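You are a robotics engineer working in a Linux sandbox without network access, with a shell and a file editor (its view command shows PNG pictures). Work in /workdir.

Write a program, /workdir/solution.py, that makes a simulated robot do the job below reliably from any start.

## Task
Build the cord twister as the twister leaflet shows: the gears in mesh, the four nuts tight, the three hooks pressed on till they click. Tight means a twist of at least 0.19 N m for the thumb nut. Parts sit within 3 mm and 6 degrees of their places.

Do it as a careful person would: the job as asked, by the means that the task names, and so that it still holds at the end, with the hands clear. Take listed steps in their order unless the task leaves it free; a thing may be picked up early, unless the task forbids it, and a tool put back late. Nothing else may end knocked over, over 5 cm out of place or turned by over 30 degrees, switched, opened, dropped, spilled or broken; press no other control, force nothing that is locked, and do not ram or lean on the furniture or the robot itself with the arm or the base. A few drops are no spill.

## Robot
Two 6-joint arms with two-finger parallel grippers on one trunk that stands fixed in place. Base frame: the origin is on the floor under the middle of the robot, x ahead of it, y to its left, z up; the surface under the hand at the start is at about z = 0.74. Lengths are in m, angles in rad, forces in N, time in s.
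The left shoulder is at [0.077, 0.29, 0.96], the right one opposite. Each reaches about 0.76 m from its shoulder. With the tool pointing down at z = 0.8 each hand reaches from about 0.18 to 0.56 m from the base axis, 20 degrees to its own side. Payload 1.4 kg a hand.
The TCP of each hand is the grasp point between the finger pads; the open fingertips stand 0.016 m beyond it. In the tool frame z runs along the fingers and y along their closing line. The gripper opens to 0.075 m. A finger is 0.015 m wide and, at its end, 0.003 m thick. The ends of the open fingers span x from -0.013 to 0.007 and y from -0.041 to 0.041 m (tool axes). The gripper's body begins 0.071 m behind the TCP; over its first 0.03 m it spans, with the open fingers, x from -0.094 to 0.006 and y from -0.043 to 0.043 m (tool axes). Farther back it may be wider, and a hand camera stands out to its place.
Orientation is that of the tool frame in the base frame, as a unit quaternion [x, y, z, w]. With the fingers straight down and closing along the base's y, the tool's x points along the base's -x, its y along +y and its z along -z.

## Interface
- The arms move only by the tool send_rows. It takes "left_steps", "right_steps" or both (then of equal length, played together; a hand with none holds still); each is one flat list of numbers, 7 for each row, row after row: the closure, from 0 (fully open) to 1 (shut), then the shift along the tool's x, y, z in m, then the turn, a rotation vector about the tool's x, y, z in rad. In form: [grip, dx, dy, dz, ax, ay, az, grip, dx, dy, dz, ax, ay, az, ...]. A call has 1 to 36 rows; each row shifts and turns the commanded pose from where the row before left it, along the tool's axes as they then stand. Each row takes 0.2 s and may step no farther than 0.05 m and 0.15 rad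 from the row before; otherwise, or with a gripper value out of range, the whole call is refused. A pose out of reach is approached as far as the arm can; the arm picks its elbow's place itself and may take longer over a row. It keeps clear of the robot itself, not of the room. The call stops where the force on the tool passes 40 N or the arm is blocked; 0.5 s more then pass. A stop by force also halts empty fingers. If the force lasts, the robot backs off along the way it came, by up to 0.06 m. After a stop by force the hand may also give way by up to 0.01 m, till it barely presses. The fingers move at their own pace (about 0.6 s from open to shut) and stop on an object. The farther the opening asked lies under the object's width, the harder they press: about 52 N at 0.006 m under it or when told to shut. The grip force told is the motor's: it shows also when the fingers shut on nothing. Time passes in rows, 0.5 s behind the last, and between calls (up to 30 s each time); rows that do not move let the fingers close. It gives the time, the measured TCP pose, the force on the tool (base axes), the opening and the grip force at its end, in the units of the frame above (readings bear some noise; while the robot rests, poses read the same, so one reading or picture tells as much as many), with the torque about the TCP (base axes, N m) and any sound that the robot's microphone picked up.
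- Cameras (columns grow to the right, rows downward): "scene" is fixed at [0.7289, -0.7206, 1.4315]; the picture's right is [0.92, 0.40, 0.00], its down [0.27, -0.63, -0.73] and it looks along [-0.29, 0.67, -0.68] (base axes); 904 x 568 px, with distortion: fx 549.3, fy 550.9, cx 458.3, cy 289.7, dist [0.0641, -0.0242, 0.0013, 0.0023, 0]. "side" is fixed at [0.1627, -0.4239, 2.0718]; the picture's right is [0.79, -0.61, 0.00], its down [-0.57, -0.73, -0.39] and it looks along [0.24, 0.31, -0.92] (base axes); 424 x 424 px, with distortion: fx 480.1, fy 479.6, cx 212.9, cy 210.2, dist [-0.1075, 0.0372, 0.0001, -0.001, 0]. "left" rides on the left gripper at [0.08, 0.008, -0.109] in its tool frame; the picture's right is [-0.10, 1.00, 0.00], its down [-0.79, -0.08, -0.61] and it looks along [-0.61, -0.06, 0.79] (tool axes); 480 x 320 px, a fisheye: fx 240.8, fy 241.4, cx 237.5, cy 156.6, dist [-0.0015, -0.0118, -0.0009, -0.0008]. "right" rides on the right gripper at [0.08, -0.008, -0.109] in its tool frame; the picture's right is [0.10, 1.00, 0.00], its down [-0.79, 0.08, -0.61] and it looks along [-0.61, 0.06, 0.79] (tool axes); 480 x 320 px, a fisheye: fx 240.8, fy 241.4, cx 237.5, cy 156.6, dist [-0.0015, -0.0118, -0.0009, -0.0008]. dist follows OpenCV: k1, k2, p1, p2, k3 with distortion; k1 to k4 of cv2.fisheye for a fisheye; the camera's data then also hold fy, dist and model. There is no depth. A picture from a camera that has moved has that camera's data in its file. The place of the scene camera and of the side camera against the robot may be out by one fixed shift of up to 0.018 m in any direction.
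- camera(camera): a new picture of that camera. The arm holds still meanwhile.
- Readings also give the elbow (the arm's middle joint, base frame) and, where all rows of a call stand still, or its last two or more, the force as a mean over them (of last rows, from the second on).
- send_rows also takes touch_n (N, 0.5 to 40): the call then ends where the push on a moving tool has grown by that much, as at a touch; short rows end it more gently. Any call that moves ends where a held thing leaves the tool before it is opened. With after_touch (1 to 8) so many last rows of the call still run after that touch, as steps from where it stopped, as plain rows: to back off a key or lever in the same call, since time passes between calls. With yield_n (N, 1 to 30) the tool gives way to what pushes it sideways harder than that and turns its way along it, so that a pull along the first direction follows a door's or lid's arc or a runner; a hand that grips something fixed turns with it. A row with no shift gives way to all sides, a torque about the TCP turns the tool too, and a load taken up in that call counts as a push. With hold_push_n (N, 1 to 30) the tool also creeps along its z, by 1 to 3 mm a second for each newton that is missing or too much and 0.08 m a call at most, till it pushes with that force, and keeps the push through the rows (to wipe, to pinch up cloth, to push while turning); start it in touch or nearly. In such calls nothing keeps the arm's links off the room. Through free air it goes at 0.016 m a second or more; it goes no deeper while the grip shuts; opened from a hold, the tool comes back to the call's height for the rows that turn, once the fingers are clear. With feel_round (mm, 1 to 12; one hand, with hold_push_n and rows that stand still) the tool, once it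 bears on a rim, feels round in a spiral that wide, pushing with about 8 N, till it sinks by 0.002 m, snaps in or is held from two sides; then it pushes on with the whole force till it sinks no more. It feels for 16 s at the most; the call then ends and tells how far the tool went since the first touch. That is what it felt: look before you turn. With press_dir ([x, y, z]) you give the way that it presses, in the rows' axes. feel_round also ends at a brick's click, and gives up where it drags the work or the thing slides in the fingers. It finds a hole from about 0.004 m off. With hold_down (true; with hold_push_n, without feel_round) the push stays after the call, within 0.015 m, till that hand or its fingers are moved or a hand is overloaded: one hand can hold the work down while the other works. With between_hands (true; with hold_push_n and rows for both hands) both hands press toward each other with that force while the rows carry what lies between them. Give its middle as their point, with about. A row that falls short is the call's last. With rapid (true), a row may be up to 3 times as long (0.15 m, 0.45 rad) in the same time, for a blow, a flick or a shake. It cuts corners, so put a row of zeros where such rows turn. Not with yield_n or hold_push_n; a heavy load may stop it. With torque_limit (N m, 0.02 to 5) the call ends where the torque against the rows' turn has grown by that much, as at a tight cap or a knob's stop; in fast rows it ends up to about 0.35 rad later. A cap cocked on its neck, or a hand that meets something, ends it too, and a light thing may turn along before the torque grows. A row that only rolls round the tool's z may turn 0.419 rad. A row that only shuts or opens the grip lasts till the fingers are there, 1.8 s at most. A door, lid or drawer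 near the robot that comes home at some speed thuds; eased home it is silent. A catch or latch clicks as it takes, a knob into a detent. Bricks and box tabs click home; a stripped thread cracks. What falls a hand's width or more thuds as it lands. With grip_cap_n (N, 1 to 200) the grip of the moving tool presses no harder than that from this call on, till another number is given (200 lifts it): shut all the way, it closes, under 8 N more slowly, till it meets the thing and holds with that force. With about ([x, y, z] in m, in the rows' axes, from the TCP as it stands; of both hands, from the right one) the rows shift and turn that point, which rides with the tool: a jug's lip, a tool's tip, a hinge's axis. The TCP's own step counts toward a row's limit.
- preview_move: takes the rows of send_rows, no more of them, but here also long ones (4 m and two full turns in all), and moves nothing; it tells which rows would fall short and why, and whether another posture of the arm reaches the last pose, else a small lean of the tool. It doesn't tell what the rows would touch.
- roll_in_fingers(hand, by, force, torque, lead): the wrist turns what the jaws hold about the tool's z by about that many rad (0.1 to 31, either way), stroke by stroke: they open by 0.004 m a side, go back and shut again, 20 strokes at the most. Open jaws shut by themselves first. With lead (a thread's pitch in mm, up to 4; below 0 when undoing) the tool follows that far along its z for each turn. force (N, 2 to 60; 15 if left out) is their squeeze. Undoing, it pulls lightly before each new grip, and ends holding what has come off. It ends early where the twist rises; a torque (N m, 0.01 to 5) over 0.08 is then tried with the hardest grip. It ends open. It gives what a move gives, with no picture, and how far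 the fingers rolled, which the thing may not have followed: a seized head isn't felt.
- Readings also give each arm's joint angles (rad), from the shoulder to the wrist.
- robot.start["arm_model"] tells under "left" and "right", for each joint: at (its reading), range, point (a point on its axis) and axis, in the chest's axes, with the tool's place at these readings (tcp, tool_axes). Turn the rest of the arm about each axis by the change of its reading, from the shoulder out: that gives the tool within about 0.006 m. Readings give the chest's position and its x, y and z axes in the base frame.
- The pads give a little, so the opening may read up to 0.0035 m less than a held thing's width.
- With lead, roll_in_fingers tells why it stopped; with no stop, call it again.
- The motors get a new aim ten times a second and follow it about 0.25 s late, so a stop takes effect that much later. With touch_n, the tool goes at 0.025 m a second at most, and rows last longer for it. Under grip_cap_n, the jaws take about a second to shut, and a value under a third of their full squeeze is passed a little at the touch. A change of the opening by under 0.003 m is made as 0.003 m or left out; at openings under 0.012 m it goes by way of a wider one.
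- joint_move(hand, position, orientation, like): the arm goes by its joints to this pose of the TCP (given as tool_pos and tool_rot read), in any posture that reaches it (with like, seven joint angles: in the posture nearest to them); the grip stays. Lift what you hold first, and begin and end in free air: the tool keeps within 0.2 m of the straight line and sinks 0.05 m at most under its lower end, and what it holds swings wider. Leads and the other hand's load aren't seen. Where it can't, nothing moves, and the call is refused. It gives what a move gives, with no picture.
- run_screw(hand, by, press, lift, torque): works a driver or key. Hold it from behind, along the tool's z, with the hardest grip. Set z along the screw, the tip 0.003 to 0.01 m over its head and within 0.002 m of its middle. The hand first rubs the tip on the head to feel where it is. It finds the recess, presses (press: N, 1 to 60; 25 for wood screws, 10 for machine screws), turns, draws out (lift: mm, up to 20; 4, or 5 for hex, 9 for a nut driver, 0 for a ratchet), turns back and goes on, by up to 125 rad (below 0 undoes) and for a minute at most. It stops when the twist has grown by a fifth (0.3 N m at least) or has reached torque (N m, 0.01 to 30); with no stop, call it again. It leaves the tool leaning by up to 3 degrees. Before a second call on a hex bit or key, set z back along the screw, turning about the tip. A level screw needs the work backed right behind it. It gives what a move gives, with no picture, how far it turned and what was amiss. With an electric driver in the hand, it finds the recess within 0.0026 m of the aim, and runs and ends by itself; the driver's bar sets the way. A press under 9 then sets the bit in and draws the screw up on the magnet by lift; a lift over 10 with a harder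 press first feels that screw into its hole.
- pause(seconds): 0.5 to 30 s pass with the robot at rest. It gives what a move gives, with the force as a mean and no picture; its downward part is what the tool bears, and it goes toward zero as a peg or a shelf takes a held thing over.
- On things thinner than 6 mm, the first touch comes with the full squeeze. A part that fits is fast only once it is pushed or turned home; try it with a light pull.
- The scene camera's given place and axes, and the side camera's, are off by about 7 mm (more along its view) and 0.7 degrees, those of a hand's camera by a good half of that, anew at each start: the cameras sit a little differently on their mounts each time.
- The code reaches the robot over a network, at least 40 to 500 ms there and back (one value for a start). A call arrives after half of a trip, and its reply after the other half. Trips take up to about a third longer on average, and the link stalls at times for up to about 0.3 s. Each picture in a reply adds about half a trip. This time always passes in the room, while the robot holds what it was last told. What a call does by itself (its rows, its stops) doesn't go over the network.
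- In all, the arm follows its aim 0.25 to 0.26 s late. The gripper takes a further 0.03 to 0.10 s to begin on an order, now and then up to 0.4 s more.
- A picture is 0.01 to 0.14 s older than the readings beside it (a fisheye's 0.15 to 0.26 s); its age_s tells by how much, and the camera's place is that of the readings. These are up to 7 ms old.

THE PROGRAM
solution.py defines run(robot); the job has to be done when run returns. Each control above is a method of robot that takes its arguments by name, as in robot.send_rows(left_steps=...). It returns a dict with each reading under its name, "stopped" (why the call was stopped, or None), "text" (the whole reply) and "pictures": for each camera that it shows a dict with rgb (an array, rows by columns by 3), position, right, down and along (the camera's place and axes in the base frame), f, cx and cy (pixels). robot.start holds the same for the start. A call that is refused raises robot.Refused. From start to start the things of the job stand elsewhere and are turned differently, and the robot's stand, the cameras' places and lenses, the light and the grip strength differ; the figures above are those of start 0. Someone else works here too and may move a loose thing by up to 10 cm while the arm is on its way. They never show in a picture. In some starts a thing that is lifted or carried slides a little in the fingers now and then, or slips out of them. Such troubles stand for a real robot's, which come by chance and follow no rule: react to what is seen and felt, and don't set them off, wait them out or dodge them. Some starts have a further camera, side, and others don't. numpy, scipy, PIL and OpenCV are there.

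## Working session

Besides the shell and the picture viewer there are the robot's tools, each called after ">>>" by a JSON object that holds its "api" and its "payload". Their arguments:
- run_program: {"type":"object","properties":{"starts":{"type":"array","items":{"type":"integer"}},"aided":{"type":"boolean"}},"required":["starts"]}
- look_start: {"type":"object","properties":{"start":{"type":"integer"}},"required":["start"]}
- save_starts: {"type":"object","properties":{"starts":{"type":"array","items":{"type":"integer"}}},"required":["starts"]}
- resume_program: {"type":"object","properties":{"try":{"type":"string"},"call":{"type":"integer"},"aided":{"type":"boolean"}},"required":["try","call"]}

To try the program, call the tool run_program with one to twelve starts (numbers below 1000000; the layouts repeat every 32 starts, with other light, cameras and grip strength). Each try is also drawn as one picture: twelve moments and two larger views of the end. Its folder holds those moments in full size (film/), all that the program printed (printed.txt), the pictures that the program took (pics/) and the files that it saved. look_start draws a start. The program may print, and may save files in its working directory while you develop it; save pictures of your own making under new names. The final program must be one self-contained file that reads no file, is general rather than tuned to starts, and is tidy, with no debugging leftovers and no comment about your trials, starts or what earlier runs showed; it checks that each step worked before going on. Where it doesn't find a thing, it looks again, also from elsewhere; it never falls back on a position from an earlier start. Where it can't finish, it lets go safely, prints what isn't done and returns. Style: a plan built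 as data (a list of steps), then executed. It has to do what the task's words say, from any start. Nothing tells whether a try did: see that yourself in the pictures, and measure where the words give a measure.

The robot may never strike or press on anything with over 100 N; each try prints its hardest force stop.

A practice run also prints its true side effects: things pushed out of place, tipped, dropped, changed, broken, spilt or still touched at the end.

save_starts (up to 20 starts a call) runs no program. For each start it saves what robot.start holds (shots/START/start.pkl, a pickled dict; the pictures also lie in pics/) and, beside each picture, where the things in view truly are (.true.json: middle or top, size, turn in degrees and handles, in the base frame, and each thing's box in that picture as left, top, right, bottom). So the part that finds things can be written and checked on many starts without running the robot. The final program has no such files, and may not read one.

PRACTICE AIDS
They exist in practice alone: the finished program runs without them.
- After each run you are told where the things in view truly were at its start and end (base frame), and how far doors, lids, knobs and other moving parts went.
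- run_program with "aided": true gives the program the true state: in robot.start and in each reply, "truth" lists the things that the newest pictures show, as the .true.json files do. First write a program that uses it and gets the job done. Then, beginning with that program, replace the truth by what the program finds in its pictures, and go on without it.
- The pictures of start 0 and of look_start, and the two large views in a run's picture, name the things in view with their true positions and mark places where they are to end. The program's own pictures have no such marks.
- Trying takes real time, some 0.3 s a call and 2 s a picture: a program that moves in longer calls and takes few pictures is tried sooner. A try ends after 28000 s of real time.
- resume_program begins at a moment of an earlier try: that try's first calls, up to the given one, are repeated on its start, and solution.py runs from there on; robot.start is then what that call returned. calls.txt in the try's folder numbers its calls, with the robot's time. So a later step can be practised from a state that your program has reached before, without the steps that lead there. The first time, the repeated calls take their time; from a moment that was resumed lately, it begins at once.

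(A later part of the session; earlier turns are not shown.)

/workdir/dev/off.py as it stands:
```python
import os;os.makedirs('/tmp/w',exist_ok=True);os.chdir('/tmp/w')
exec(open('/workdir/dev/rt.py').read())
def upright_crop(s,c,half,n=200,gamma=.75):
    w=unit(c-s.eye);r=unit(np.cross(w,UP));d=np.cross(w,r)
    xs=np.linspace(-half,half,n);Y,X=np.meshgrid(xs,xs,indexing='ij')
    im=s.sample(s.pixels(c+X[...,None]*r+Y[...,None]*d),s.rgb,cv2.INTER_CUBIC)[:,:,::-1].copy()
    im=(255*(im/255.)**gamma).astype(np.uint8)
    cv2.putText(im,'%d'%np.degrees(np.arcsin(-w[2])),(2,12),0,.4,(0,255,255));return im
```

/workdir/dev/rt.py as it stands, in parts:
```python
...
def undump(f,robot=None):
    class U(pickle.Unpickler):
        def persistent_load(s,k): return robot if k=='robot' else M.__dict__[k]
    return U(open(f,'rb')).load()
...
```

```bash
cd /workdir && cat src/e_vision.py src/c_shape.py; cat build.py; cat dev/lg.sh
```

```text
# ---------------------------------------------------------------- pictures

# How many pixels white spreads into black in a picture.
BLOOM = 0.7


class Shot:
    """One picture with its lens, the camera's pose and the bodies of the hand that took it."""

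    def __init__(self, picture):
        self.rgb = np.asarray(picture["rgb"])
        self.focal = np.array([picture["f"], picture.get("fy", picture["f"])], float)
        self.centre = np.array([picture["cx"], picture["cy"]], float)
        self.lens = np.array(picture.get("dist", np.zeros(5)), float)
        self.fisheye = picture.get("model") == "fisheye"
        axes = np.array([picture["right"], picture["down"], picture["along"]], float).T
        self.told = pose(Rotation.from_matrix(axes).as_matrix(), picture["position"])
        self.frame, self.blockers = self.told, []
        self.prepare()

    def prepare(self):
        self.image = cv2.GaussianBlur(self.rgb.astype(np.float32), (0, 0), 0.7)
        across, down = (cv2.Sobel(self.image, cv2.CV_32F, *order, scale=1 / 8) for order in ((1, 0), (0, 1)))
        xx, xy, yy = (across * across).sum(2), (across * down).sum(2), (down * down).sum(2)
        self.grain = np.sqrt(np.median(xx + yy))
        self.slant = np.dstack([xx - yy, 2 * xy]) / (xx + yy + (3 + 2 * self.grain) ** 2)[..., None]

    @property
    def eye(self):
        return self.frame[:3, 3]

    def from_tool(self):
        """The same shot in the axes of its tool."""
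        shot, back = copy.copy(self), inverse(self.tool)
        shot.frame, shot.blockers = back @ self.frame, [Body(b.shape, back @ b.frame) for b in self.blockers]
        return shot

    def pixels(self, points):
        local = (np.asarray(points) - self.eye) @ self.frame[:3, :3]
        x, y, z = np.moveaxis(local, -1, 0)
        k = self.lens
        if self.fisheye:
            radius = np.hypot(x, y) + 1e-12
            angle = np.arctan2(radius, z)
            square = np.minimum(angle * angle, 2)
            gain = angle * (1 + square * (k[0] + square * (k[1] + square * (k[2] + square * k[3])))) / radius
            return np.stack([x * gain, y * gain], -1) * self.focal + self.centre
        x, y = x / np.maximum(z, 1e-3), y / np.maximum(z, 1e-3)
        square = np.minimum(x * x + y * y, 1.5)
        gain = 1 + square * (k[0] + square * (k[1] + square * k[4]))
        return np.stack([x * gain + 2 * k[2] * x * y + k[3] * (square + 2 * x * x),
                         y * gain + 2 * k[3] * x * y + k[2] * (square + 2 * y * y)], -1) * self.focal + self.centre

    def rays(self, pixels):
        matrix = np.array([[self.focal[0], 0, self.centre[0]], [0, self.focal[1], self.centre[1]], [0, 0, 1]])
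        straighten = cv2.fisheye.undistortPoints if self.fisheye else cv2.undistortPoints
        flat = straighten(np.array(pixels, float).reshape(-1, 1, 2), matrix, self.lens).reshape(-1, 2)
        return unit(np.c_[flat, np.ones(len(flat))]) @ self.frame[:3, :3].T

    def on_level(self, pixels, z):
        rays = self.rays(pixels)
        return self.eye + rays * ((z - self.eye[2]) / np.minimum(rays[:, 2], -0.02))[:, None]

    def shows(self, points, others=(), grown=-0.2 * MM):
        """Which points are inside the picture and behind neither the hand nor the other bodies."""
        pixels = self.pixels(points)
        seen = ((pixels > 3) & (pixels < np.array(self.rgb.shape[1::-1]) - 4)).all(1)
        if self.fisheye:
            seen &= np.linalg.norm((pixels - self.centre) / self.focal, axis=1) < 1
        for body, margin in [(b, 1.5 * MM) for b in self.blockers] + [(b, grown) for b in others]:
            if seen.any():
                rays, centre = points[seen] - self.eye, body.middle - self.eye
                along = np.clip(rays @ centre / (rays * rays).sum(1), 0, 1)
                near = np.linalg.norm(along[:, None] * rays - centre, axis=1) < body.shape.radius + 2 * abs(margin)
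                if near.any():
                    near = np.flatnonzero(seen)[near]
                    seen[near] = ~body.hides(self.eye, points[near], grown=margin)
        return seen

    def sample(self, pixels, image=None, smooth=cv2.INTER_LINEAR):
        image = self.image if image is None else image
        pixels = np.asarray(pixels, np.float32)
        flat = pixels.reshape(-1, 1, 2) if pixels.ndim < 3 else pixels
        values = cv2.remap(image, flat, None, smooth, borderMode=cv2.BORDER_REPLICATE)
        return values.reshape(pixels.shape[:-1] + image.shape[2:])

    def outline(self, body, others=()):
        """The body's visible edge points, their pixels and edge normals, and the share in view."""
        eye = apply(inverse(body.frame), self.eye)
        local, directions = body.shape.edges(eye)
        facing = ~body.shape.hides(eye, local)
        local, directions = local[facing], directions[facing]
        seen = self.shows(apply(body.frame, local), others)
        local, directions = local[seen], directions[seen]
        pixels = self.pixels(apply(body.frame, local))
        along = unit(self.pixels(apply(body.frame, local + 1e-4 * directions)) - pixels)
        return local, pixels, np.c_[-along[:, 1], along[:, 0]], seen.mean()

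    def agreement(self, pixels, normals):
        """Per edge point, from 1 on an edge that runs the right way to -1 on one that runs across."""
        double = np.c_[normals[:, 0] ** 2 - normals[:, 1] ** 2, 2 * normals[:, 0] * normals[:, 1]]
        return (self.sample(pixels, self.slant) * double).sum(-1)

    def nearest_edges(self, pixels, normals, sigma):
        """Offsets to the likeliest edge along each normal, and how much each one counts."""
        steps = np.arange(-np.ceil(2.5 * sigma) - 0.5, np.ceil(2.5 * sigma) + 0.51, 0.5)
        lines = pixels[:, None] + steps[:, None] * normals[:, None]
        along = np.c_[normals[:, 1], -normals[:, 0]][:, None]
        colour = sum(self.sample(lines + k * along, smooth=cv2.INTER_CUBIC) for k in (-1, 0, 1)) / 3
        slope, steps = np.linalg.norm(colour[:, 2:] - colour[:, :-2], axis=2), steps[1:-1]
        peak = (slope[:, 1:-1] >= slope[:, :-2]) & (slope[:, 1:-1] > slope[:, 2:])
        score = peak * np.minimum(slope[:, 1:-1], 25) * np.exp(-0.5 * (steps[1:-1] / sigma) ** 2)
        row, best = np.arange(len(pixels)), score.argmax(1) + 1
        before, top, after = slope[row, best - 1], slope[row, best], slope[row, best + 1]
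        offsets = steps[best] + np.clip(0.25 * (before - after) / np.minimum(before - 2 * top + after, -1e-6), -1, 1)
        behind, ahead = (colour[row, np.clip(best + 1 + k, 0, len(steps) + 1)].mean(1) + 5 for k in (-3, 3))
        offsets = offsets + BLOOM * (ahead - behind) / (ahead + behind)
        return offsets, (score.max(1) > 0) * np.clip((top - 1 - self.grain) / 8, 0, 1)

    def hits(self, pixels, normals):
        """Per edge point, how well it lies on an edge of the picture (0 to 1)."""
        offsets, weights = self.nearest_edges(pixels, normals, 1.0)
        straight = self.agreement(pixels + offsets[:, None] * normals, normals)
        return weights * np.exp(-(offsets / 1.1) ** 2) * np.clip(straight * 2, 0, 1)

    def support(self, body, others):
        """How well the points of the body's outline lie on edges, what each of them counts, and the share in view."""
        _, pixels, normals, share = self.outline(body, others)
        if len(pixels) < 8:
            return np.zeros(1), np.full(1, 1e-9), 0.0
        _, cell, crowd = np.unique(np.round(pixels / 3) @ [1, 1000], return_inverse=True, return_counts=True)
        return self.hits(pixels, normals), 1 / crowd[cell], share

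    def match(self, body, others=()):
        """How well the body's outline lies on edges of the picture (0 to 1), and the share in view."""
        hits, weights, share = self.support(body, others)
        return float(np.average(hits, weights=weights)), share

    def evidence(self, body, others=()):
        """How much of the body's outline the picture confirms, less a little for the rest."""
        hits, weights, _ = self.support(body, others)
        return float((hits - 0.15) @ weights)

    def slide(self, body, others=()):
        """The body's frame, moved across the line of sight within its doubt to where it fits best, and that fit."""
        _, pixels, normals, _ = self.outline(body, others)
        if len(pixels) < 8:
            return body.frame, 0.0
        middle = body.middle
        _, gain = jacobian(lambda step: self.pixels(middle + step), np.zeros(3))
        blur = gain @ body.doubt[:3, :3] @ gain.T + 0.01 * np.eye(2)
        reach = np.minimum(np.ceil(3 * np.sqrt(np.diag(blur) + 1)), 30)
        thin = slice(None, None, 1 + len(pixels) // 120)
        best = np.zeros(2)
        for xs, ys in ([np.arange(-r, r + 1, 2.0) for r in reach], [(-1, 0, 1)] * 2):
            shifts = best + np.stack(grid(xs, ys), -1)
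            score = self.agreement(pixels[thin] + shifts[:, None], normals[thin]).mean(1)
            score -= 0.012 * (shifts @ np.linalg.inv(blur + np.eye(2)) * shifts).sum(1)
            best = shifts[score.argmax()]
        return shifted(body.frame, body.doubt[:3, :3] @ gain.T @ np.linalg.solve(blur, best)), float(score.max())


def fit(body, shots, others=(), start=None, sigmas=(2.5, 1.8, 1.3, 1.0, 1.0), noise=1.2):
    """The body's pose and doubt after matching its edges in the shots, weighed against what was known."""
    moved = Body(body.shape, body.frame if start is None else start)
    known = np.linalg.inv(body.doubt)
    normal = known
    for sigma in sigmas:
        found = []
        for shot in shots:
            local, pixels, normals, _ = shot.outline(moved, others)
            if len(local) >= 8:
                offsets, weights = shot.nearest_edges(pixels, normals, sigma)
                targets = pixels + offsets[:, None] * normals
                weights = weights * np.clip(0.3 + 1.5 * shot.agreement(targets, normals), 0.05, 1)
                found.append((shot, local, normals, targets, weights))
        for _ in range(2):
            normal, pull = known, known @ difference(moved.frame, body.frame)
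            for shot, local, normals, targets, weights in found:
                points = apply(moved.frame, local)
                miss, slope = jacobian(lambda s: ((shot.pixels(points + s) - targets) * normals).sum(1), np.zeros(3))
                slope = np.c_[slope, np.cross(points - moved.frame[:3, 3], slope)]
                weights = weights / (1 + (miss / (0.5 * sigma)) ** 2) / noise ** 2
                normal, pull = normal + slope.T @ (weights[:, None] * slope), pull + slope.T @ (weights * miss)
            moved.frame = nudged(moved.frame, -np.linalg.solve(normal, pull))
    moved.doubt = np.linalg.inv(normal)
    return moved


def track(body, shot, others=()):
    """Follows a body into a new shot. Gives the body, how well it matches, and the share in view."""
    tries = [fit(body, [shot], others, start) for start in (body.frame, shot.slide(body, others)[0])]
    scores = [shot.match(found, others) for found in tries]
    best = int(scores[1][0] > scores[0][0] + 0.02)
    return tries[best], *scores[best]


# ---------------------------------------------------------------- shapes

WIRE_RADIUS = 1.0 * MM


def box(low, high):
    return np.array(list(itertools.product(*zip(low, high))), float)


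def path_marks(points, spacing=2.0):
    """Evenly spread points with their directions along a polyline."""
    points = np.asarray(points, float)
    lengths = np.r_[0, np.cumsum(np.linalg.norm(np.diff(points, axis=0), axis=1))]
    count = max(2, int(round(lengths[-1] / spacing)))
    at = (np.arange(count) + 0.5) * lengths[-1] / count
    piece = np.searchsorted(lengths, at) - 1
    direction = unit(points[piece + 1] - points[piece])
    return np.c_[points[piece] + direction * (at - lengths[piece])[:, None], direction]


def ring_marks(x, y, z, radius, spacing=2.0):
    count = max(10, int(2 * np.pi * radius / spacing))
    angle = (np.arange(count) + 0.5) * 2 * np.pi / count
    cos, sin = np.cos(angle), np.sin(angle)
    return np.c_[x + radius * cos, y + radius * sin, z + 0 * cos, -sin, cos, 0 * cos]


def square_marks(half_x, half_y, z, spacing=4.0):
    corners = [(half_x * a, half_y * b, z) for a, b in ((1, 1), (-1, 1), (-1, -1), (1, -1), (1, 1))]
    return np.vstack([path_marks(corners[i:i + 2], spacing)[1:-1] for i in range(4)])


class Shape:
    """A solid of upright cylinders (x, y, bottom, top, radius) and convex hulls, given in mm.

    marks are points and directions of its sharp edges, and sides the cylinders whose outline shows.
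    wire is the middle line of a thin wire on it. bulk is a plainer shape around it, for keeping clear of it.
    """

    def __init__(self, cylinders=(), hulls=(), marks=(), sides=None, wire=None, bulk=None):
        self.bulk = bulk or self
        self.wire = np.zeros((0, 6)) if wire is None else path_marks(wire) * [MM, MM, MM, 1, 1, 1]
        self.cylinders = np.array(cylinders, float).reshape(-1, 5) * MM
        self.sides = self.cylinders if sides is None else np.array(sides, float).reshape(-1, 5) * MM
        self.corners = [np.array(corners, float) * MM for corners in hulls]
        self.hulls = [np.unique(ConvexHull(c).equations.round(7), axis=0) for c in self.corners]
        self.marks = np.vstack([np.zeros((0, 6)), *marks]) * [MM, MM, MM, 1, 1, 1]
        rims = [ring_marks(x, y, z, r, 5 * MM)[:, :3] for x, y, low, top, r in self.cylinders
                for z in np.linspace(low, top, 2 + int((top - low) / 0.012))]
        self.skin = np.vstack(rims + self.corners + [self.wire[:, :3]])
        self.low, self.high = self.skin.min(0), self.skin.max(0)
        self.middle = (self.low + self.high) / 2
        self.radius = np.linalg.norm(self.skin - self.middle, axis=1).max()

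    def edges(self, eye):
        across = np.c_[WIRE_RADIUS * unit(np.cross(self.wire[:, 3:], eye - self.wire[:, :3])), 0 * self.wire[:, 3:]]
        found = [self.marks, self.wire + across, self.wire - across]
        for x, y, low, top, radius in self.sides:
            offset = eye[:2] - (x, y)
            half = np.arccos(min(radius / (np.linalg.norm(offset) + 1e-9), 1))
            count = max(2, int((top - low) / (2 * MM)))
            z = low + (np.arange(count) + 0.5) * (top - low) / count
            for angle in heading(offset) + np.array([-half, half]):
                found.append(np.c_[0 * z + x + radius * np.cos(angle), 0 * z + y + radius * np.sin(angle),
                                   z, 0 * z, 0 * z, 0 * z + 1])
        found = np.vstack(found)
        return found[:, :3], found[:, 3:]

    def hides(self, eye, points, grown=-0.2 * MM):
        """Which of the points lie behind the solid, seen from eye."""
        ray = points - eye
        ray = np.where(abs(ray) < 1e-9, 1e-9, ray)
        hidden = np.zeros(len(points), bool)
        for x, y, low, top, radius in self.cylinders:
            offset = eye[:2] - (x, y)
            a, b = (ray[:, :2] ** 2).sum(1), ray[:, :2] @ offset
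            square = b * b - a * (offset @ offset - (radius + grown) ** 2)
            root = np.sqrt(np.maximum(square, 0))
            ends = np.sort((np.array([low - grown, top + grown]) - eye[2]) / ray[:, 2:], axis=1)
            enter, leave = np.maximum((-b - root) / a, ends[:, 0]), np.minimum((-b + root) / a, ends[:, 1])
            hidden |= (square > 0) & (np.maximum(enter, 0) < np.minimum(leave, 1))
        for planes in self.hulls:
            slope = ray @ planes[:, :3].T
            slope = np.where(abs(slope) < 1e-12, 1e-12, slope)
            cut = (grown - planes[:, :3] @ eye - planes[:, 3]) / slope
            hidden |= np.where(slope < 0, cut, 0).max(1) < np.where(slope > 0, cut, 1).min(1).clip(None, 1)
        return hidden

    def distance(self, points):
        nearest = np.full(len(points), 1.0)
        for x, y, low, top, radius in self.cylinders:
            out = np.hypot(points[:, 0] - x, points[:, 1] - y) - radius
            over = np.maximum(low - points[:, 2], points[:, 2] - top)
            nearest = np.minimum(nearest, np.where((out > 0) & (over > 0), np.hypot(out, over), np.maximum(out, over)))
        for planes in self.hulls:
            nearest = np.minimum(nearest, (points @ planes[:, :3].T + planes[:, 3]).max(1))
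        return nearest


class Body:
    """A shape at a pose that is known to within the covariance doubt."""

    def __init__(self, shape, frame, doubt=None):
        self.shape, self.frame, self.doubt = shape, frame, doubt

    @property
    def middle(self):
        return apply(self.frame, self.shape.middle)

    def hides(self, eye, points, **grown):
        back = inverse(self.frame)
        return self.shape.hides(apply(back, eye), apply(back, points), **grown)

    def distance(self, points, horizon=0.06):
        """Distances to the body, exact as far as the horizon."""
        local, shape = apply(inverse(self.frame), points), self.shape.bulk
        near = ((local > shape.low - horizon) & (local < shape.high + horizon)).all(-1)
        found = np.full(near.shape, horizon)
        found[near] = np.minimum(shape.distance(local[near]), horizon)
        return found

import glob
src=''.join(open(f).read() for f in sorted(glob.glob('/workdir/src/*.py')))
import re
src=re.sub(r'\n+(# -{20,})',r'\n\n\n\1',src)
open('/workdir/solution.py','w').write(src)
print(src.count('\n'),'lines')
#!/bin/bash
# lg.sh run_start from_cp to_cp [width]
awk -v a="== checkpoint $2 " -v b="== checkpoint $3 " 'index($0,a)==1{p=1} index($0,b)==1{p=0} p' /workdir/runs/$1/log.txt | grep -v "^#" | sed 's/  */ /g; s/\[ /[/g; s/ \]/]/g' | cut -c1-${4:-170}
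```

```bash
cd /workdir && cat dev/t87.py; cat dev/t86.py; timeout 500 python dev/t86.py 2>&1 | tail -70
```

```text
# alignment error of held parts at line-up, against truth
exec(open('/workdir/dev/off.py').read())
import re
M.Fetcher.gather=None
rows=[]
for d in sorted(glob.glob('/workdir/runs/'+sys.argv[1])):
    L=open(d+'/log.txt').read().split('\n');last=None;own=None;n=0
    for i,l in enumerate(L):
        if 'PLAN' in l and 'final True' in l: n=0
        if l.startswith('  INSPECT'):
            if not any(x.startswith('  CROSS') for x in L[i-3:i]): own=int(l.split()[1][2:])
        if l.startswith('  TAP thumb'):
            n+=1
            if n>1: continue
            load,kind,sh,others,T=undump(f'{d}/ins/{own:03d}.pkl');cov=[o for o in others if o.shape is COVER][0]
            v=sh.from_tool();o=[Body(b.shape,inverse(sh.tool)@b.frame) for b in others]
            b,sc,_=_track(Body(NUT,load.frame,load.doubt+spread(.0003,.005)),v,o)
            fr,_,_=_track(Body(NUT,load.frame,spread(.004,.03)),v,o)
            c,csc,csh=_track(Body(COVER,cov.frame,spread(.0015,.3*DEG)),sh,[x for x in others if x is not cov]+[Body(NUT,sh.tool@b.frame)])
            me=apply(sh.tool,b.middle);tn=min((t for t in T if t['name']=='thumb nut'),key=lambda t:np.linalg.norm(np.array(t['centre'])-me));tc=[t for t in T if t['name']=='gear cover']
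            if not tc: continue
            err=(me-c.middle)-(np.array(tn['centre'])-np.array(tc[0]['centre']));u=unit((me-sh.eye)*[1,1,0]);R=np.array([u,np.cross(UP,u),UP])
            free=np.array(list(map(float,re.search(r'free \[(.*?)\]',l)[1].split())))
            dep=(fr.middle-b.middle)@unit(b.middle-v.eye)
            rows.append((d[-11:],sh.hand.side[0],int(l.split()[-1]),mm(load.frame[:3,3],0),(R@err*1e3).round(1),(R@free).round(1),' IN ' in l,round(dep*1e3,1),round(csc,2),round(csh,2),int(np.degrees(np.arcsin(unit(sh.eye-me)[2]))),tn['tilt']))
            print(*rows[-1],flush=True)
dump(rows,f'/workdir/dev/nutrows{sys.argv[2]}.pkl')
import re,glob,collections,numpy as np
num=lambda s:np.array(list(map(float,s.split())))
S=collections.defaultdict(list);N=collections.defaultdict(list);bad=[]
for f in sorted(glob.glob('/workdir/runs/03[5689]_start*/log.txt')):
    n=0;kind=None;ent=None;seq=''
    for l in open(f):
        if l.startswith('  TAP'): kind=re.match(r'  TAP (.*?) (blocked|IN)',l)[1];n+=1
        if l.startswith('  ENTER'):
            ent=num(re.search(r'\[(.*?)\]',l)[1])
        if l.startswith('  SLID') or l.startswith('  CLICK'):
            v=num(re.search(r'\[(.*?)\]',l)[1]);ok=' True' in l
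            S[kind,ok].append((np.hypot(*ent[:2]),np.hypot(*v[:2]),f.split('/')[-2]))
            if ok: N[kind].append(n);n=0
        if l.startswith('!!!') and n: N[kind].append(-n);n=0
for k,v in sorted(S.items()):
    a=np.array([x[:2] for x in v]);print(k,len(v),'enter',np.percentile(a[:,0],[10,50,90,97,100]).round(1),'end',np.percentile(a[:,1],[10,50,90,97,100]).round(1))
for k,v in N.items(): print(k,sorted(collections.Counter(v).items()))
print([(round(a,1),round(b,1),f) for a,b,f in S['thumb nut',True] if max(a,b)>2.5])
print([(round(a,1),round(b,1),f[:3]+f[9:]) for a,b,f in S['thumb nut',False]])
('cover', True) 32 enter [0.4 0.7 1.3 2.1 2.7] end [0.5 0.9 1.9 2.4 2.5]
('drive gear', False) 11 enter [ 0.7  1.2  8.7 10.  10.6] end [ 4.5  6.6  9.8 10.8 11.2]
('drive gear', True) 47 enter [0.3 0.6 1.2 1.7 3.5] end [0.4 1.1 2.3 2.9 3.4]
('hook', False) 6 enter [0.5 1.3 3.8 4.  4.2] end [2.1 2.6 3.9 4.4 4.6]
('hook', True) 73 enter [0.5 1.4 2.6 3.7 3.8] end [0.7 1.6 3.5 4.6 4.8]
('small gear', False) 2 enter [10.7 11.  11.3 11.3 11.4] end [10.1 10.7 11.2 11.3 11.3]
('small gear', True) 99 enter [0.3 0.7 1.3 1.6 5.7] end [0.4 0.9 2.3 2.9 3.3]
('spacer', False) 6 enter [ 4.8  9.8 13.2 13.4 13.4] end [ 7.2  9.1 10.7 11.1 11.3]
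('spacer', True) 131 enter [0.3 0.7 1.8 2.4 4.5] end [0.4 1.2 2.5 3.3 4.3]
('thumb nut', False) 45 enter [ 4.9  7.   8.6  9.5 10.3] end [ 7.2  8.9 11.9 13.1 13.4]
('thumb nut', True) 122 enter [0.3 0.9 2.3 3.1 4.5] end [0.6 1.5 2.9 3.5 4.2]
drive gear [(-14, 1), (-2, 2), (-1, 1), (1, 35), (2, 9), (3, 2), (7, 1)]
small gear [(-14, 3), (1, 86), (2, 9), (3, 3), (6, 1)]
spacer [(-4, 1), (1, 123), (2, 7), (3, 1)]
cover [(1, 30), (2, 2)]
thumb nut [(-14, 1), (-13, 3), (-1, 3), (1, 68), (2, 17), (3, 22), (4, 2), (5, 6), (6, 2), (7, 1), (9, 2), (11, 2)]
hook [(-14, 2), (-2, 1), (1, 47), (2, 19), (3, 3), (4, 1), (5, 2), (7, 1)]
[(np.float64(3.0), np.float64(2.5), '035_start36'), (np.float64(0.7), np.float64(2.5), '035_start40'), (np.float64(0.9), np.float64(2.5), '035_start40'), (np.float64(1.8), np.float64(3.4), '035_start40'), (np.float64(2.2), np.float64(2.5), '035_start48'), (np.float64(1.0), np.float64(3.7), '035_start49'), (np.float64(1.3), np.float64(3.3), '035_start49'), (np.float64(2.3), np.float64(3.2), '035_start52'), (np.float64(1.6), np.float64(2.5), '035_start52'), (np.float64(2.8), np.float64(2.8), '035_start57'), (np.float64(0.7), np.float64(3.5), '035_start58'), (np.float64(1.3), np.float64(2.6), '035_start58'), (np.float64(0.7), np.float64(3.0), '035_start61'), (np.float64(1.9), np.float64(3.5), '035_start63'), (np.float64(2.1), np.float64(2.6), '035_start63'), (np.float64(3.1), np.float64(3.2), '035_start63'), (np.float64(4.5), np.float64(4.2), '036_start33'), (np.float64(2.6), np.float64(1.7), '036_start35'), (np.float64(2.1), np.float64(2.6), '036_start53'), (np.float64(0.3), np.float64(3.1), '036_start53'), (np.float64(2.2), np.float64(3.4), '036_start53'), (np.float64(3.1), np.float64(2.9), '036_start56'), (np.float64(2.5), np.float64(1.5), '036_start60'),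 (np.float64(0.7), np.float64(2.5), '039_start33'), (np.float64(1.1), np.float64(2.5), '039_start37'), (np.float64(3.6), np.float64(2.9), '039_start41'), (np.float64(2.6), np.float64(2.5), '039_start55'), (np.float64(3.8), np.float64(3.9), '039_start56')]
[(np.float64(9.7), np.float64(13.4), '03536'), (np.float64(8.3), np.float64(10.5), '03536'), (np.float64(6.8), np.float64(8.7), '03540'), (np.float64(5.1), np.float64(8.0), '03540'), (np.float64(6.7), np.float64(8.2), '03540'), (np.float64(8.2), np.float64(8.2), '03540'), (np.float64(7.8), np.float64(8.1), '03540'), (np.float64(7.0), np.float64(8.8), '03540'), (np.float64(1.7), np.float64(6.9), '03543'), (np.float64(0.4), np.float64(5.2), '03543'), (np.float64(5.3), np.float64(10.3), '03552'), (np.float64(7.8), np.float64(10.1), '03552'), (np.float64(8.5), np.float64(9.8), '03552'), (np.float64(7.7), np.float64(13.2), '03552'), (np.float64(6.9), np.float64(10.1), '03558'), (np.float64(8.6), np.float64(9.9), '03558'), (np.float64(5.6), np.float64(8.7), '03558'), (np.float64(7.9), np.float64(11.1), '03558'), (np.float64(6.6), np.float64(7.4), '03558'), (np.float64(4.8), np.float64(9.5), '03558'), (np.float64(7.7), np.float64(7.8), '03558'), (np.float64(7.7), np.float64(8.5), '03558'), (np.float64(6.2), np.float64(8.2), '03558'), (np.float64(8.3), np.float64(7.9), '03561'), (np.float64(8.3), np.float64(8.9), '03563'), (np.float64(6.2), np.float64(7.7), '03563'), (np.float64(7.2), np.float64(9.8), '03563'), (np.float64(7.0), np.float64(6.8), '03563'), (np.float64(6.4), np.float64(9.6), '03563'), (np.float64(5.3), np.float64(7.1), '03563'), (np.float64(8.0), np.float64(12.7), '03633'), (np.float64(10.3), np.float64(9.6), '03633'), (np.float64(9.3), np.float64(11.8), '03633'), (np.float64(6.9), np.float64(11.3), '03634'), (np.float64(6.8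), np.float64(11.8), '03647'), (np.float64(7.5), np.float64(8.0), '03651'), (np.float64(7.8), np.float64(11.1), '03660'), (np.float64(7.9), np.float64(10.6), '03660'), (np.float64(7.5), np.float64(12.7), '03956'), (np.float64(5.0), np.float64(7.8), '03956'), (np.float64(4.0), np.float64(7.0), '03956'), (np.float64(5.7), np.float64(7.7), '03956'), (np.float64(2.9), np.float64(7.6), '03956'), (np.float64(9.2), np.float64(11.9), '03956'), (np.float64(6.4), np.float64(9.8), '03960')]
```

```bash
cd /workdir && cat > dev/t89.py <<'E'
exec(open('/workdir/dev/off.py').read())
rows=[r for f in sorted(glob.glob('/workdir/dev/nutrows*.pkl')) for r in undump(f)]
print(len(rows))
for r in sorted(rows,key=lambda r:r[2]): print(r[0][-7:],r[1],r[2],r[3],r[4],r[5],int(r[6]),r[7],r[10],r[11])
E
ls dev/nutrows*; python dev/t89.py | sed 's/  */ /g; s/\[ /[/g; s/ \]/]/g' | awk 'NR==1||NR%2==0'
```

```text
dev/nutrowsa.pkl
dev/nutrowsb.pkl
86
start56 l -51 [-10. 0. 20.] [0.5 -0.6 -3.9] [-0.3 0.5 0.4] 0 0.9 74 10
start38 l -21 [-6. 0. 21.] [-0.8 0.2 -4.] [-0.6 0.1 0.5] 1 1.2 75 14
start37 l 0 [-0. -0. 20.] [-0. -0.2 -2.4] [0. -0.3 0.] 1 0.2 56 1
start54 r 1 [1. -0. 21.] [-1.6 -0.5 -1.2] [-0.2 0.6 1.2] 1 2.4 57 0
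start55 l 1 [-1. -0. 21.] [1. -0.2 -2.8] [-0.6 0.1 0.4] 1 1.6 54 1
start41 r 6 [1. -0. 21.] [0.2 -0.2 -1.5] [0.6 -0.2 0.7] 0 1.3 50 1
start55 r 15 [2. 0. 20.] [0.7 -1.2 -2.5] [0.6 -1. -0.9] 0 0.1 42 1
start44 l 20 [4. -0. 21.] [0.7 -0. -2.1] [0.8 -0.1 1.1] 0 -0.4 35 1
start41 l 21 [4. -0. 19.] [0.3 -1.8 0.3] [-0.4 -0.1 0.6] 1 -1.0 37 1
start44 l 21 [5. -0. 22.] [3.8 -0.6 -3.4] [0.1 0.3 -0.6] 0 -2.2 36 1
start37 r 24 [3. 0. 19.] [1.2 0.7 -1.5] [0.6 -0.5 -0.1] 1 -0.2 29 1
start41 r 26 [6. 0. 22.] [1.5 -0.2 -0.4] [0.6 -0.1 1.6] 0 -0.4 31 2
start54 r 26 [5. -0. 19.] [0.8 0.7 -0.9] [0.3 0.2 0.5] 1 -0.5 32 1
start34 l 26 [5. -0. 20.] [-0. 0.4 -0.7] [0.1 -0.2 1.4] 1 -1.3 31 1
start44 r 27 [5. 0. 19.] [-0.1 0.7 -0.2] [0.3 0.3 -0.7] 1 -0.2 30 1
start33 l 31 [7. 0. 19.] [0.5 0.5 -0.9] [-0.3 0.5 -1.] 0 -1.6 26 2
start60 l 31 [5. 0. 18.] [-2.4 -0.3 0.2] [1.4 -0.2 -0.9] 0 -0.1 26 1
start56 r 31 [6. -0. 19.] [0.3 0.4 -1.6] [0.8 -0.5 0.9] 1 -1.4 26 1
start60 l 32 [5. 0. 18.] [-0.5 -1. -0.7] [-0. 0.6 1.] 0 -1.1 26 1
start61 r 32 [5. -0. 18.] [-1.7 -0.8 0.6] [0.2 0.1 1.8] 0 0.4 26 1
start47 r 35 [7. -0. 18.] [-0.2 0.1 -0.3] [-0.1 -0. -0.5] 1 -0.6 22 1
start55 r 36 [6. 0. 18.] [0.2 0.4 -0.7] [0.1 0.6 -0.2] 1 -0.8 22 1
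start51 l 36 [7. 0. 18.] [-2. -0. -0.1] [-0.2 0.4 1.3] 0 -1.3 22 1
start43 l 37 [6. 0. 18.] [-1.6 0.1 0.2] [0.6 0.3 3.1] 0 -1.1 22 1
start53 l 37 [7. 0. 18.] [-1.4 0.3 -0.4] [0.8 0.1 -0.8] 0 -1.8 20 1
start60 l 38 [7. 0. 19.] [-1.7 0.5 0.1] [1. 0.5 0.4] 0 -0.8 22 1
start47 l 40 [8. 0. 17.] [-0.7 0.4 0.6] [-0.4 -0.9 1.6] 1 -0.2 15 1
start41 r 41 [7. 0. 17.] [-0.7 0.6 0.3] [-0.3 0.3 0.7] 0 -1.0 15 1
start56 l 41 [8. 0. 18.] [-2. -0.3 -0.] [-0.2 -1.1 -0.1] 0 -0.1 17 1
start38 l 42 [7. 0. 17.] [-1.9 0.8 0.4] [0.3 0.6 -0.8] 0 -0.3 16 0
start59 l 46 [8. 0. 21.] [-2. 0. 0.1] [0.5 -0.6 -0.4] 0 -0.1 14 1
start60 l 46 [7. 0. 17.] [-1.3 1. 0.] [0.9 0.5 -0.6] 0 -0.4 12 0
start51 l 47 [8. -0. 16.] [-1.4 1.1 1.] [0.6 -0.3 -0.3] 0 -1.9 12 1
start35 r 50 [8. -0. 17.] [-1. -1.1 -0.3] [0. 0. 1.] 1 -0.3 9 1
start33 l 51 [10. 0. 17.] [-2.2 -0.4 -0.2] [-0.2 -0.2 -0.2] 0 -0.7 7 0
start59 r 51 [9. -0. 18.] [0.8 -0.1 -1.1] [0.2 -0.5 0.4] 0 0.4 9 1
start43 r 51 [9. -0. 17.] [1. -0.4 -0.6] [-0.1 -0.4 0.3] 1 -0.2 6 1
start33 r 52 [8. -0. 16.] [-1.4 0.3 0.2] [3.9 -0.4 -0.7] 0 -0.8 7 1
start47 l 53 [10. 0. 17.] [-1.3 -0.2 0.3] [0.3 -0.5 1.8] 0 0.8 5 1
start56 r 56 [8. -0. 15.] [1.8 -0.1 -0.6] [-0.6 0.4 1.2] 1 -3.7 1 1
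start35 l 60 [10. 0. 14.] [-1.7 -1. -0.4] [-0.1 -0. 0.6] 0 -1.3 -3 4
start44 l 74 [13. -0. 16.] [-0.5 -0.6 -0.7] [0.3 0.2 2.5] 1 1.3 -16 1
start35 r 81 [9. -0. 10.] [0.4 -0.3 -0.5] [-0. -0.1 -0.3] 0 0.6 -21 0
```

```bash
cd /workdir; grep -l "feel_round" runs/*/log.txt | tr '\n' ' '
```

```text
runs/030_start13/log.txt 
```

```bash
cd /workdir && grep -n "^!!!\|== checkpoint" runs/039_start56/log.txt | cut -c1-150 | tail -30; grep -n "SLID True" runs/039_start56/log.txt | cut -c1-150 | tail -5
```

```text
1:== checkpoint 0 call 0 find the base real 0 cpu 6 MB 178
59:== checkpoint 1 call 57 find the parts real 52 cpu 11 MB 205
168:== checkpoint 2 call 149 set the drive gear in real 549 cpu 96 MB 467
215:!!! set the drive gear in: the left hand was stopped: stopped in row 2 (left hand): the force on the tool passed its limit at 41 N (the readings a
283:== checkpoint 3 call 232 fetch the parts from behind the base real 710 cpu 107 MB 467
498:== checkpoint 4 call 369 mesh small gear 1 real 1145 cpu 211 MB 467
544:== checkpoint 5 call 397 mesh small gear 2 real 1179 cpu 213 MB 467
593:== checkpoint 6 call 429 mesh small gear 3 real 1215 cpu 216 MB 467
639:== checkpoint 7 call 458 slide spacer 1 on real 1248 cpu 218 MB 467
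688:== checkpoint 8 call 492 slide spacer 2 on real 1292 cpu 220 MB 467
791:== checkpoint 9 call 564 slide spacer 3 on real 1398 cpu 224 MB 467
842:== checkpoint 10 call 600 slide spacer 4 on real 1445 cpu 226 MB 467
893:== checkpoint 11 call 636 put the cover on real 1486 cpu 228 MB 467
957:== checkpoint 12 call 676 set nut 1 on real 1544 cpu 232 MB 467
1175:!!! set nut 1 on: the thumb nut is not in its place
1240:== checkpoint 13 call 866 set nut 2 on real 1853 cpu 254 MB 488
1284:== checkpoint 14 call 894 set nut 3 on real 1893 cpu 255 MB 488
1374:== checkpoint 15 call 951 set nut 4 on real 1982 cpu 258 MB 488
1402:!!! set nut 4 on: no hand can bring a thumb nut to its place
1428:!!! set nut 4 on: no hand can bring a thumb nut to its place
1456:!!! set nut 4 on: no hand can bring a thumb nut to its place
1484:!!! set nut 4 on: no hand can bring a thumb nut to its place
1510:!!! set nut 4 on: no hand can bring a thumb nut to its place
1538:!!! set nut 4 on: no hand can bring a thumb nut to its place
1539:== checkpoint 15e call 1091
951:  SLID True [ 2.1 -1.4  0.7]mm [-0.1 -0.2 -0.2]deg rest 0.0
1160:  SLID True [ 3.9 -0.5  9.4]mm [-0.6 -1.8 -0.1]deg rest 6.2
1234:  SLID True [ 0.2 -0.2  5.8]mm [-0.   0.4  0. ]deg rest 6.2
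1278:  SLID True [0.4 0.9 5.5]mm [-0.3  0.3 -0. ]deg rest 6.2
1368:  SLID True [-1.   0.   5.2]mm [-0.2 -0.2  0. ]deg rest 6.2
```

```bash
cd /workdir && sed -n '1128,1176p' runs/039_start56/log.txt | sed 's/  */ /g; s/\[ /[/g; s/ \]/]/g' | cut -c1-170; grep -h "SLID True" runs/03[69]*/log.txt | grep "rest 6.2" | sed 's/.*True \[//; s/\]mm.*//' | awk '{print $3}' | sort -n | tr '\n' ' '
```

```text
#792 t=1344.9 send_rows l 3 p=[654.9 117.3 837.8] F=[1.1, -0.5, 0.1] T=[-0.01, -0.05, -0.02] w=22.1 g=50.8 stops so far: 1, the hardest at 41 N
 SLID False [7.1 -2.6 1.9]mm [-0.5 -1.7 -0.1]deg rest 6.2
#793 t=1347.1 send_rows l 8 p=[646.7 121.5 860.8] F=[0.6, -0.5, -0.4] T=[0.01, 0.02, -0.01] w=22.1 g=51.5 stops so far: 1, the hardest at 41 N
#794 camera left
 INSPECT ov165 sc 0.64 sh 0.70 moved [-0.2 0. 0.2]mm [-0. 0. 0.]deg at [10.7 0.2 12.5] tilt 0.3 TRUE [1. 2. -1.] tilt 4 yaw -42.0
 SIGHT [2.2 1.3 1.2]mm [-0.2 -0.2 0.2]deg [0.3 0.4 0.1]
#795 camera right
 CROSS
 SIGHT [1.7 1.2 1.2]mm [0.2 -0.2 0.2]deg [0.1 0.4 0.3]
 INSPECT ov166 sc 0.00 sh 0.00 moved [0. 0. 0.]mm [0. 0. 0.]deg at [10.7 0.2 12.5] tilt 0.3 TRUE [2. 2. -1.] tilt 4 yaw -42.0
#796 t=1349.3 send_rows l 3 p=[648.8 120. 865.2] F=[-0.9, 0.5, 0.4] T=[-0.04, -0.01, -0.05] w=22.1 g=51.4 stops so far: 1, the hardest at 41 N
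#797 t=1350.5 send_rows l 3 p=[649.3 121.4 864.1] F=[0.3, 0.2, 0.1] T=[-0.03, -0.02, 0.0] w=22.1 g=50.7 stops so far: 1, the hardest at 41 N
 LINED [0.6 0.2 27.9]mm [-0. -0.2 0.]deg
#798 t=1351.7 send_rows l 3 p=[648.4 121.6 860.3] F=[-1.2, 0.4, -0.7] T=[0.0, 0.02, -0.02] w=22.1 g=50.9 stops so far: 1, the hardest at 41 N
#799 t=1352.8 send_rows l 3 p=[648.8 122.4 859.] F=[0.1, -0.6, 0.1] T=[-0.03, -0.02, 0.04] w=22.1 g=51.6 stops so far: 1, the hardest at 41 N
#800 t=1354.0 send_rows l 3 p=[648. 121.7 855.7] F=[-0.4, 0.0, 0.0] T=[0.0, 0.0, 0.0] w=22.1 g=50.9 stops so far: 1, the hardest at 41 N
#801 t=1355.2 send_rows l 3 p=[648.1 122.7 853.2] F=[0.0, 0.7, 0.2] T=[0.02, 0.03, 0.05] w=22.1 g=51.0 stops so far: 1, the hardest at 41 N
#802 t=1356.3 send_rows l 3 p=[649.7 122.8 850.6] F=[-1.0, -0.2, 1.3] T=[0.01, 0.03, 0.0] w=22.1 g=51.1 stops so far: 1, the hardest at 41 N
#803 t=1357.5 send_rows l 3 p=[651.1 122. 850.2] F=[-0.9, 0.9, 1.7] T=[0.04, 0.04, -0.01] w=22.1 g=51.4 stops so far: 1, the hardest at 41 N
 TAP thumb nut blocked free [-0.4 0. 0.8] [0.2 0.1 0.1] end [3. -0.8 -2.] tilt 55
#804 t=1358.9 send_rows l 4 p=[650.6 122.1 848.7] F=[0.3, 0.9, 5.3] T=[-0.03, 0.04, 0.01] w=22.1 g=50.9 stops so far: 1, the hardest at 41 N
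#805 t=1360.2 send_rows l 4 p=[650.6 123.8 848.1] F=[-0.3, -0.8, 5.7] T=[-0.05, -0.01, 0.02] w=22.1 g=51.0 stops so far: 1, the hardest at 41 N
#806 t=1361.8 send_rows l 5 p=[648.2 123. 846.] F=[2.3, 0.0, 9.5] T=[-0.04, 0.0, -0.02] w=22.1 g=51.5 stops so far: 1, the hardest at 41 N
 EASE F [2.3 0. 9.5] axis [-0.7 0.4] z [655.7 119.8 831.9]
#807 t=1363.8 send_rows l 7 p=[651.1 122.4 850.1] F=[-0.8, -0.6, 0.6] T=[0.02, 0.0, 0.01] w=22.1 g=51.7 stops so far: 1, the hardest at 41 N
#808 t=1364.9 send_rows l 3 p=[651.8 121.8 847.8] F=[1.5, -0.5, 0.3] T=[0.0, 0.03, 0.01] w=22.1 g=51.4 stops so far: 1, the hardest at 41 N
#809 t=1366.1 send_rows l 3 p=[651.5 121.6 846.1] F=[1.1, -0.1, 0.7] T=[0.02, -0.01, 0.01] w=22.1 g=51.0 stops so far: 1, the hardest at 41 N
 ENTER True [3.6 -1.3 -4.6]mm [-0.4 -1.1 -0.]deg F [1.1 -0.1 0.7]
#810 t=1367.3 send_rows l 3 p=[651.9 122.2 845.1] F=[0.7, -0.2, 1.2] T=[0.02, 0.04, 0.0] w=22.1 g=51.1 stops so far: 1, the hardest at 41 N
#811 t=1368.4 send_rows l 3 p=[652.5 121.6 844.6] F=[-1.1, -0.1, 2.9] T=[0.01, 0.01, 0.02] w=22.1 g=50.7 stops so far: 1, the hardest at 41 N
 EASE F [-1.1 -0.1 2.9] axis [-1.7 0.8] z [657.6 119.2 827.6]
#812 t=1369.6 send_rows l 3 p=[652.6 120.8 845.7] F=[1.1, -0.2, 0.4] T=[-0.02, -0.01, -0.02] w=22.1 g=50.5 stops so far: 1, the hardest at 41 N
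 SLID True [3.9 -0.5 9.4]mm [-0.6 -1.8 -0.1]deg rest 6.2
#813 t=1370.8 send_rows l 2 p=[652.3 121. 845.7] F=[-0.1, 0.7, -1.1] T=[-0.01, 0.02, 0.02] w=35.0 g=0.0 stops so far: 1, the hardest at 41 N
#814 t=1372.9 send_rows l 8 p=[652.8 123.1 879.3] F=[-1.2, -0.4, -0.9] T=[0.0, 0.0, -0.02] w=35.0 g=0.0 stops so far: 1, the hardest at 41 N
#815 camera left
 SIGHT [2.6 2. 0.8]mm [-0.1 -0.4 0.1]deg [0.3 0.4 0.2]
 GAUGE ov167 thumb nut False h -4.3 sc 0.18/ 0.04 TRUE [30. -5. -80.] tilt 180 yaw -135.0
#816 t=1378.3 send_rows r 21 p=[285.2 -422. 981.4] F=[1.1, -1.1, 1.0] T=[0.02, 0.01, 0.02] w=31.8 g=0.1 stops so far: 1, the hardest at 41 N
#817 t=1381.7 send_rows l 14 p=[644.6 84.3 906.3] F=[0.5, -0.3, -0.1] T=[0.02, 0.03, -0.02] w=35.0 g=0.0 stops so far: 1, the hardest at 41 N
#818 camera left
 SIGHT [1.7 -0.2 1.7]mm [-0.1 -0.1 -0.2]deg [0.1 0.2 0.3]
 GAUGE ov168 thumb nut False h -1.2 sc 0.17/ 0.06 TRUE [30. -5. -80.] tilt 180 yaw -135.0
#819 t=1387.8 send_rows l 25 p=[673.2 153.2 921.7] F=[-0.8, 0.3, -0.9] T=[0.01, -0.01, -0.02] w=35.0 g=0.0 stops so far: 1, the hardest at 41 N
#820 camera left
 SIGHT [1.5 1.4 1.5]mm [0. -0.1 0.1]deg [0.9 0.5 1.2]
 GAUGE ov169 thumb nut False h -3.7 sc 0.20/ 0.04 TRUE [30. -5. -80.] tilt 180 yaw -135.0
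!!! set nut 1 on: the thumb nut is not in its place
#821 t=1389.6 send_rows l 4 p=[677.7 154. 904.4] F=[-0.4, -0.3, -0.4] T=[0.04, 0.03, 0.01] w=35.0 g=0.0 stops so far: 1, the hardest at 41 N
3.6 3.7 3.7 4. 4.1 4.3 4.4 4.5 4.7 4.7 4.9 4.9 5. 5. 5. 5. 5. 5. 5.1 5.1 5.1 5.1 5.2 5.2 5.2 5.2 5.2 5.3 5.3 5.3 5.4 5.4 5.4 5.5 5.5 5.5 5.5 5.5 5.5 5.6 5.6 5.7 5.7 5.7 5.8 5.8 5.8 5.8 5.8 5.8 5.8 5.9 5.9 5.9 5.9 5.9 6. 6. 6. 6. 6.1 6.1 6.1 6.1 6.2 6.2 6.3 6.3 6.3 6.3 6.5 6.6 6.6 6.7 6.7 6.8 6.8 6.9 7. 7. 7.1 9.4 
```

```bash
cd /workdir && sed -n '186,216p' runs/039_start56/log.txt | sed 's/  */ /g; s/\[ /[/g; s/ \]/]/g' | cut -c1-150; grep -h "SLID False" runs/03[469]*/log.txt | grep "rest 0.0\|rest 12" | sed 's/  */ /g' | cut -c1-90 | head -30
```

```text
 INSPECT ov36 sc 0.63 sh 0.95 moved [0. 0. -0.]mm [0. 0.1 -0.]deg at [19.2 -0.1 40.1] tilt 0.6 TRUE [-3. 3. -1.] tilt 1 yaw -44.0
 SIGHT [0.3 1.6 -0.1]mm [-0.2 -0.3 0.1]deg [0.2 0.1 0.2]
#162 t=338.4 send_rows l 3 p=[589.1 61.5 848.] F=[1.6, -1.2, 0.3] T=[0.01, 0.0, 0.0] w=53.0 g=48.0 
 LINED [-0.6 -1.2 45.2]mm [0.1 0.3 -0.2]deg
#163 t=339.6 send_rows l 3 p=[590.7 61.2 846.9] F=[-0.2, -0.1, 0.1] T=[0.01, 0.04, 0.0] w=53.0 g=48.1 
#164 t=340.7 send_rows l 3 p=[588.2 62.6 842.1] F=[3.0, -1.7, -0.5] T=[-0.01, 0.01, -0.03] w=53.0 g=47.9 
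#165 t=341.9 send_rows l 3 p=[589.6 62.6 840.9] F=[-1.3, -0.1, -0.1] T=[0.0, 0.0, 0.02] w=53.0 g=48.2 
#166 t=343.1 send_rows l 3 p=[589.2 61.7 839.3] F=[-0.3, 0.5, 0.4] T=[0.02, 0.02, 0.01] w=53.0 g=48.4 
#167 t=344.2 send_rows l 3 p=[588.5 62.7 835.7] F=[1.5, -0.1, -0.6] T=[0.01, 0.04, 0.0] w=53.0 g=48.1 
#168 t=345.4 send_rows l 3 p=[589.4 63.4 833.7] F=[0.3, -1.2, 0.6] T=[-0.01, -0.01, -0.02] w=53.0 g=47.7 
#169 t=346.6 send_rows l 3 p=[589.7 63.8 831.2] F=[0.0, 0.0, -0.4] T=[-0.04, -0.06, 0.03] w=53.0 g=47.8 
 TAP drive gear IN free [-0.3 -1.2 1.1] [-0.1 0.1 -0.1] end [0.1 1.1 -7.1] tilt 30
 ENTER True [0.1 1.1 -5.6]mm [0. 0.2 -0.1]deg F [0. 0. -0.4]
#170 t=347.9 send_rows l 4 p=[589.5 63.6 825.] F=[0.0, -0.6, 0.0] T=[-0.02, 0.04, 0.0] w=53.0 g=48.1 
#171 t=349.3 send_rows l 4 p=[589.5 64. 821.7] F=[-2.1, -0.3, 7.0] T=[0.02, 0.07, -0.01] w=53.0 g=48.2 
 JIGGLE 1.0
#172 t=353.1 send_rows l 16 p=[589.6 63.8 821.6] F=[-1.7, -0.8, 8.0] T=[0.01, 0.07, 0.02] w=53.0 g=47.8 
#173 t=354.4 send_rows l 4 p=[589.3 63.8 820.2] F=[-3.0, 0.1, 14.3] T=[0.02, 0.13, 0.02] w=53.0 g=47.8 
#174 t=355.8 send_rows l 4 p=[591.7 63.5 818.3] F=[-5.4, 1.3, 17.5] T=[0.05, 0.16, -0.02] w=53.0 g=47.9 
 JIGGLE 1.7
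#175 t=359.6 send_rows l 16 p=[592.6 63.1 817.9] F=[-6.7, 0.4, 18.2] T=[0.04, 0.08, 0.01] w=53.0 g=48.1 
#176 t=360.9 send_rows l 4 p=[593.1 63.3 816.7] F=[-9.0, 0.9, 24.5] T=[0.05, 0.11, 0.01] w=53.0 g=47.2 
#177 t=362.3 send_rows l 4 p=[592.9 63.7 812.2] F=[-10.8, 1.7, 27.7] T=[0.0, 0.06, 0.01] w=53.0 g=47.9 
#178 t=363.6 send_rows l 4 p=[591.2 64.3 806.8] F=[-13.6, 3.4, 31.6] T=[0.02, 0.09, 0.0] w=52.8 g=48.1 
 JIGGLE 2.5
#179 t=367.4 send_rows l 16 p=[591.4 64.3 807.] F=[-12.9, 2.3, 31.4] T=[0.04, 0.04, 0.03] w=52.8 g=48.1 
#180 t=368.6 send_rows l 3 p=[591.7 64.1 806.6] F=[-14.8, 4.1, 32.6] T=[0.01, 0.05, 0.0] w=52.8 g=47.3 
#181 t=369.8 send_rows l 3 p=[592.3 64.2 805.8] F=[-14.0, 2.9, 35.6] T=[-0.01, 0.07, 0.07] w=52.8 g=47.9 
#182 t=370.6 send_rows l 3 p=[595.5 62.6 818.4] F=[-4.7, 0.6, 12.5] T=[-0.05, -0.11, 0.04] w=52.8 g=46.9 stops so far: 1, the hardest at 41 N | stoppe
!!! set the drive gear in: the left hand was stopped: stopped in row 2 (left hand): the force on the tool passed its limit at 41 N (the readings are f
#183 t=372.6 send_rows l 7 p=[589.4 62.8 835.7] F=[0.0, -0.4, -0.5] T=[-0.01, -0.05, -0.01] w=52.8 g=48.1 stops so far: 1, the hardest at 41 N
 SLID False [ 7.9 -2.6 22.5]mm [-1.5 -3.5 0.2]deg rest 0.0
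 SLID False [ 8.1 -3.4 20.3]mm [-1.3 -4.2 0.6]deg rest 0.0
 SLID False [ 4.6 -0.5 19.1]mm [-0.1 -0.9 0.2]deg rest 0.0
 SLID False [10. -4.9 22.1]mm [-1.4 -3.1 -0. ]deg rest 0.0
 SLID False [ 9.4 -2.8 22. ]mm [-1. -2.3 0.2]deg rest 0.0
 SLID False [10.9 -5.9 21.6]mm [-1.3 -3.5 -0. ]deg rest 0.0
 SLID False [11.6 -5. 21.6]mm [-0.8 -2.4 0. ]deg rest 0.0
 SLID False [ 9.2 -2.8 21.4]mm [-2. -3.7 -0.2]deg rest 0.0
 SLID False [12.4 -3.2 21.6]mm [-1.2 -2.6 0.4]deg rest 0.0
 SLID False [ 9.2 -6.5 21.2]mm [-1.9 -4. 0.2]deg rest 0.0
 SLID False [ 8.4 -6.1 21.7]mm [-0.8 -2.1 -0.1]deg rest 0.0
 SLID False [ 9.6 -2.6 21.2]mm [-1.2 -2.8 0. ]deg rest 0.0
 SLID False [ 5.1 1.3 34.3]mm [ 0.7 -0.5 -0.4]deg rest 0.0
 SLID False [ 4.9 1.8 -0.7]mm [ 0.5 -0.9 0.1]deg rest 0.0
 SLID False [ 5.7 -2.3 8.6]mm [-0.4 -2.2 -0.1]deg rest 12.0
 SLID False [6.5 5.4 8.8]mm [ 1.7 -1.6 -0.3]deg rest 12.0
 SLID False [ 1.8 -4.2 18.1]mm [-2.8 0.1 -0.8]deg rest 0.0
 SLID False [ 1. -6.5 16.6]mm [-3.3 -0.3 -2. ]deg rest 0.0
 SLID False [ 9.3 6.4 -0.3]mm [ 1.8 -1.9 0.5]deg rest 0.0
 SLID False [10.5 -4.3 -0.1]mm [-0.8 -3.1 0. ]deg rest 0.0
 SLID False [ 9. 4.5 -3.9]mm [ 0.3 -3.3 -0.1]deg rest 0.0
 SLID False [ 9.3 3. -3.2]mm [ 0.7 -2.7 0.2]deg rest 0.0
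 SLID False [7.3 3.7 7.2]mm [ 1.3 -2.5 -0.3]deg rest 12.0
 SLID False [11. -2.1 17.3]mm [-0.8 -2.9 0.5]deg rest 0.0
 SLID False [ 7. -5.8 20. ]mm [-2.2 -2.6 -1. ]deg rest 0.0
```

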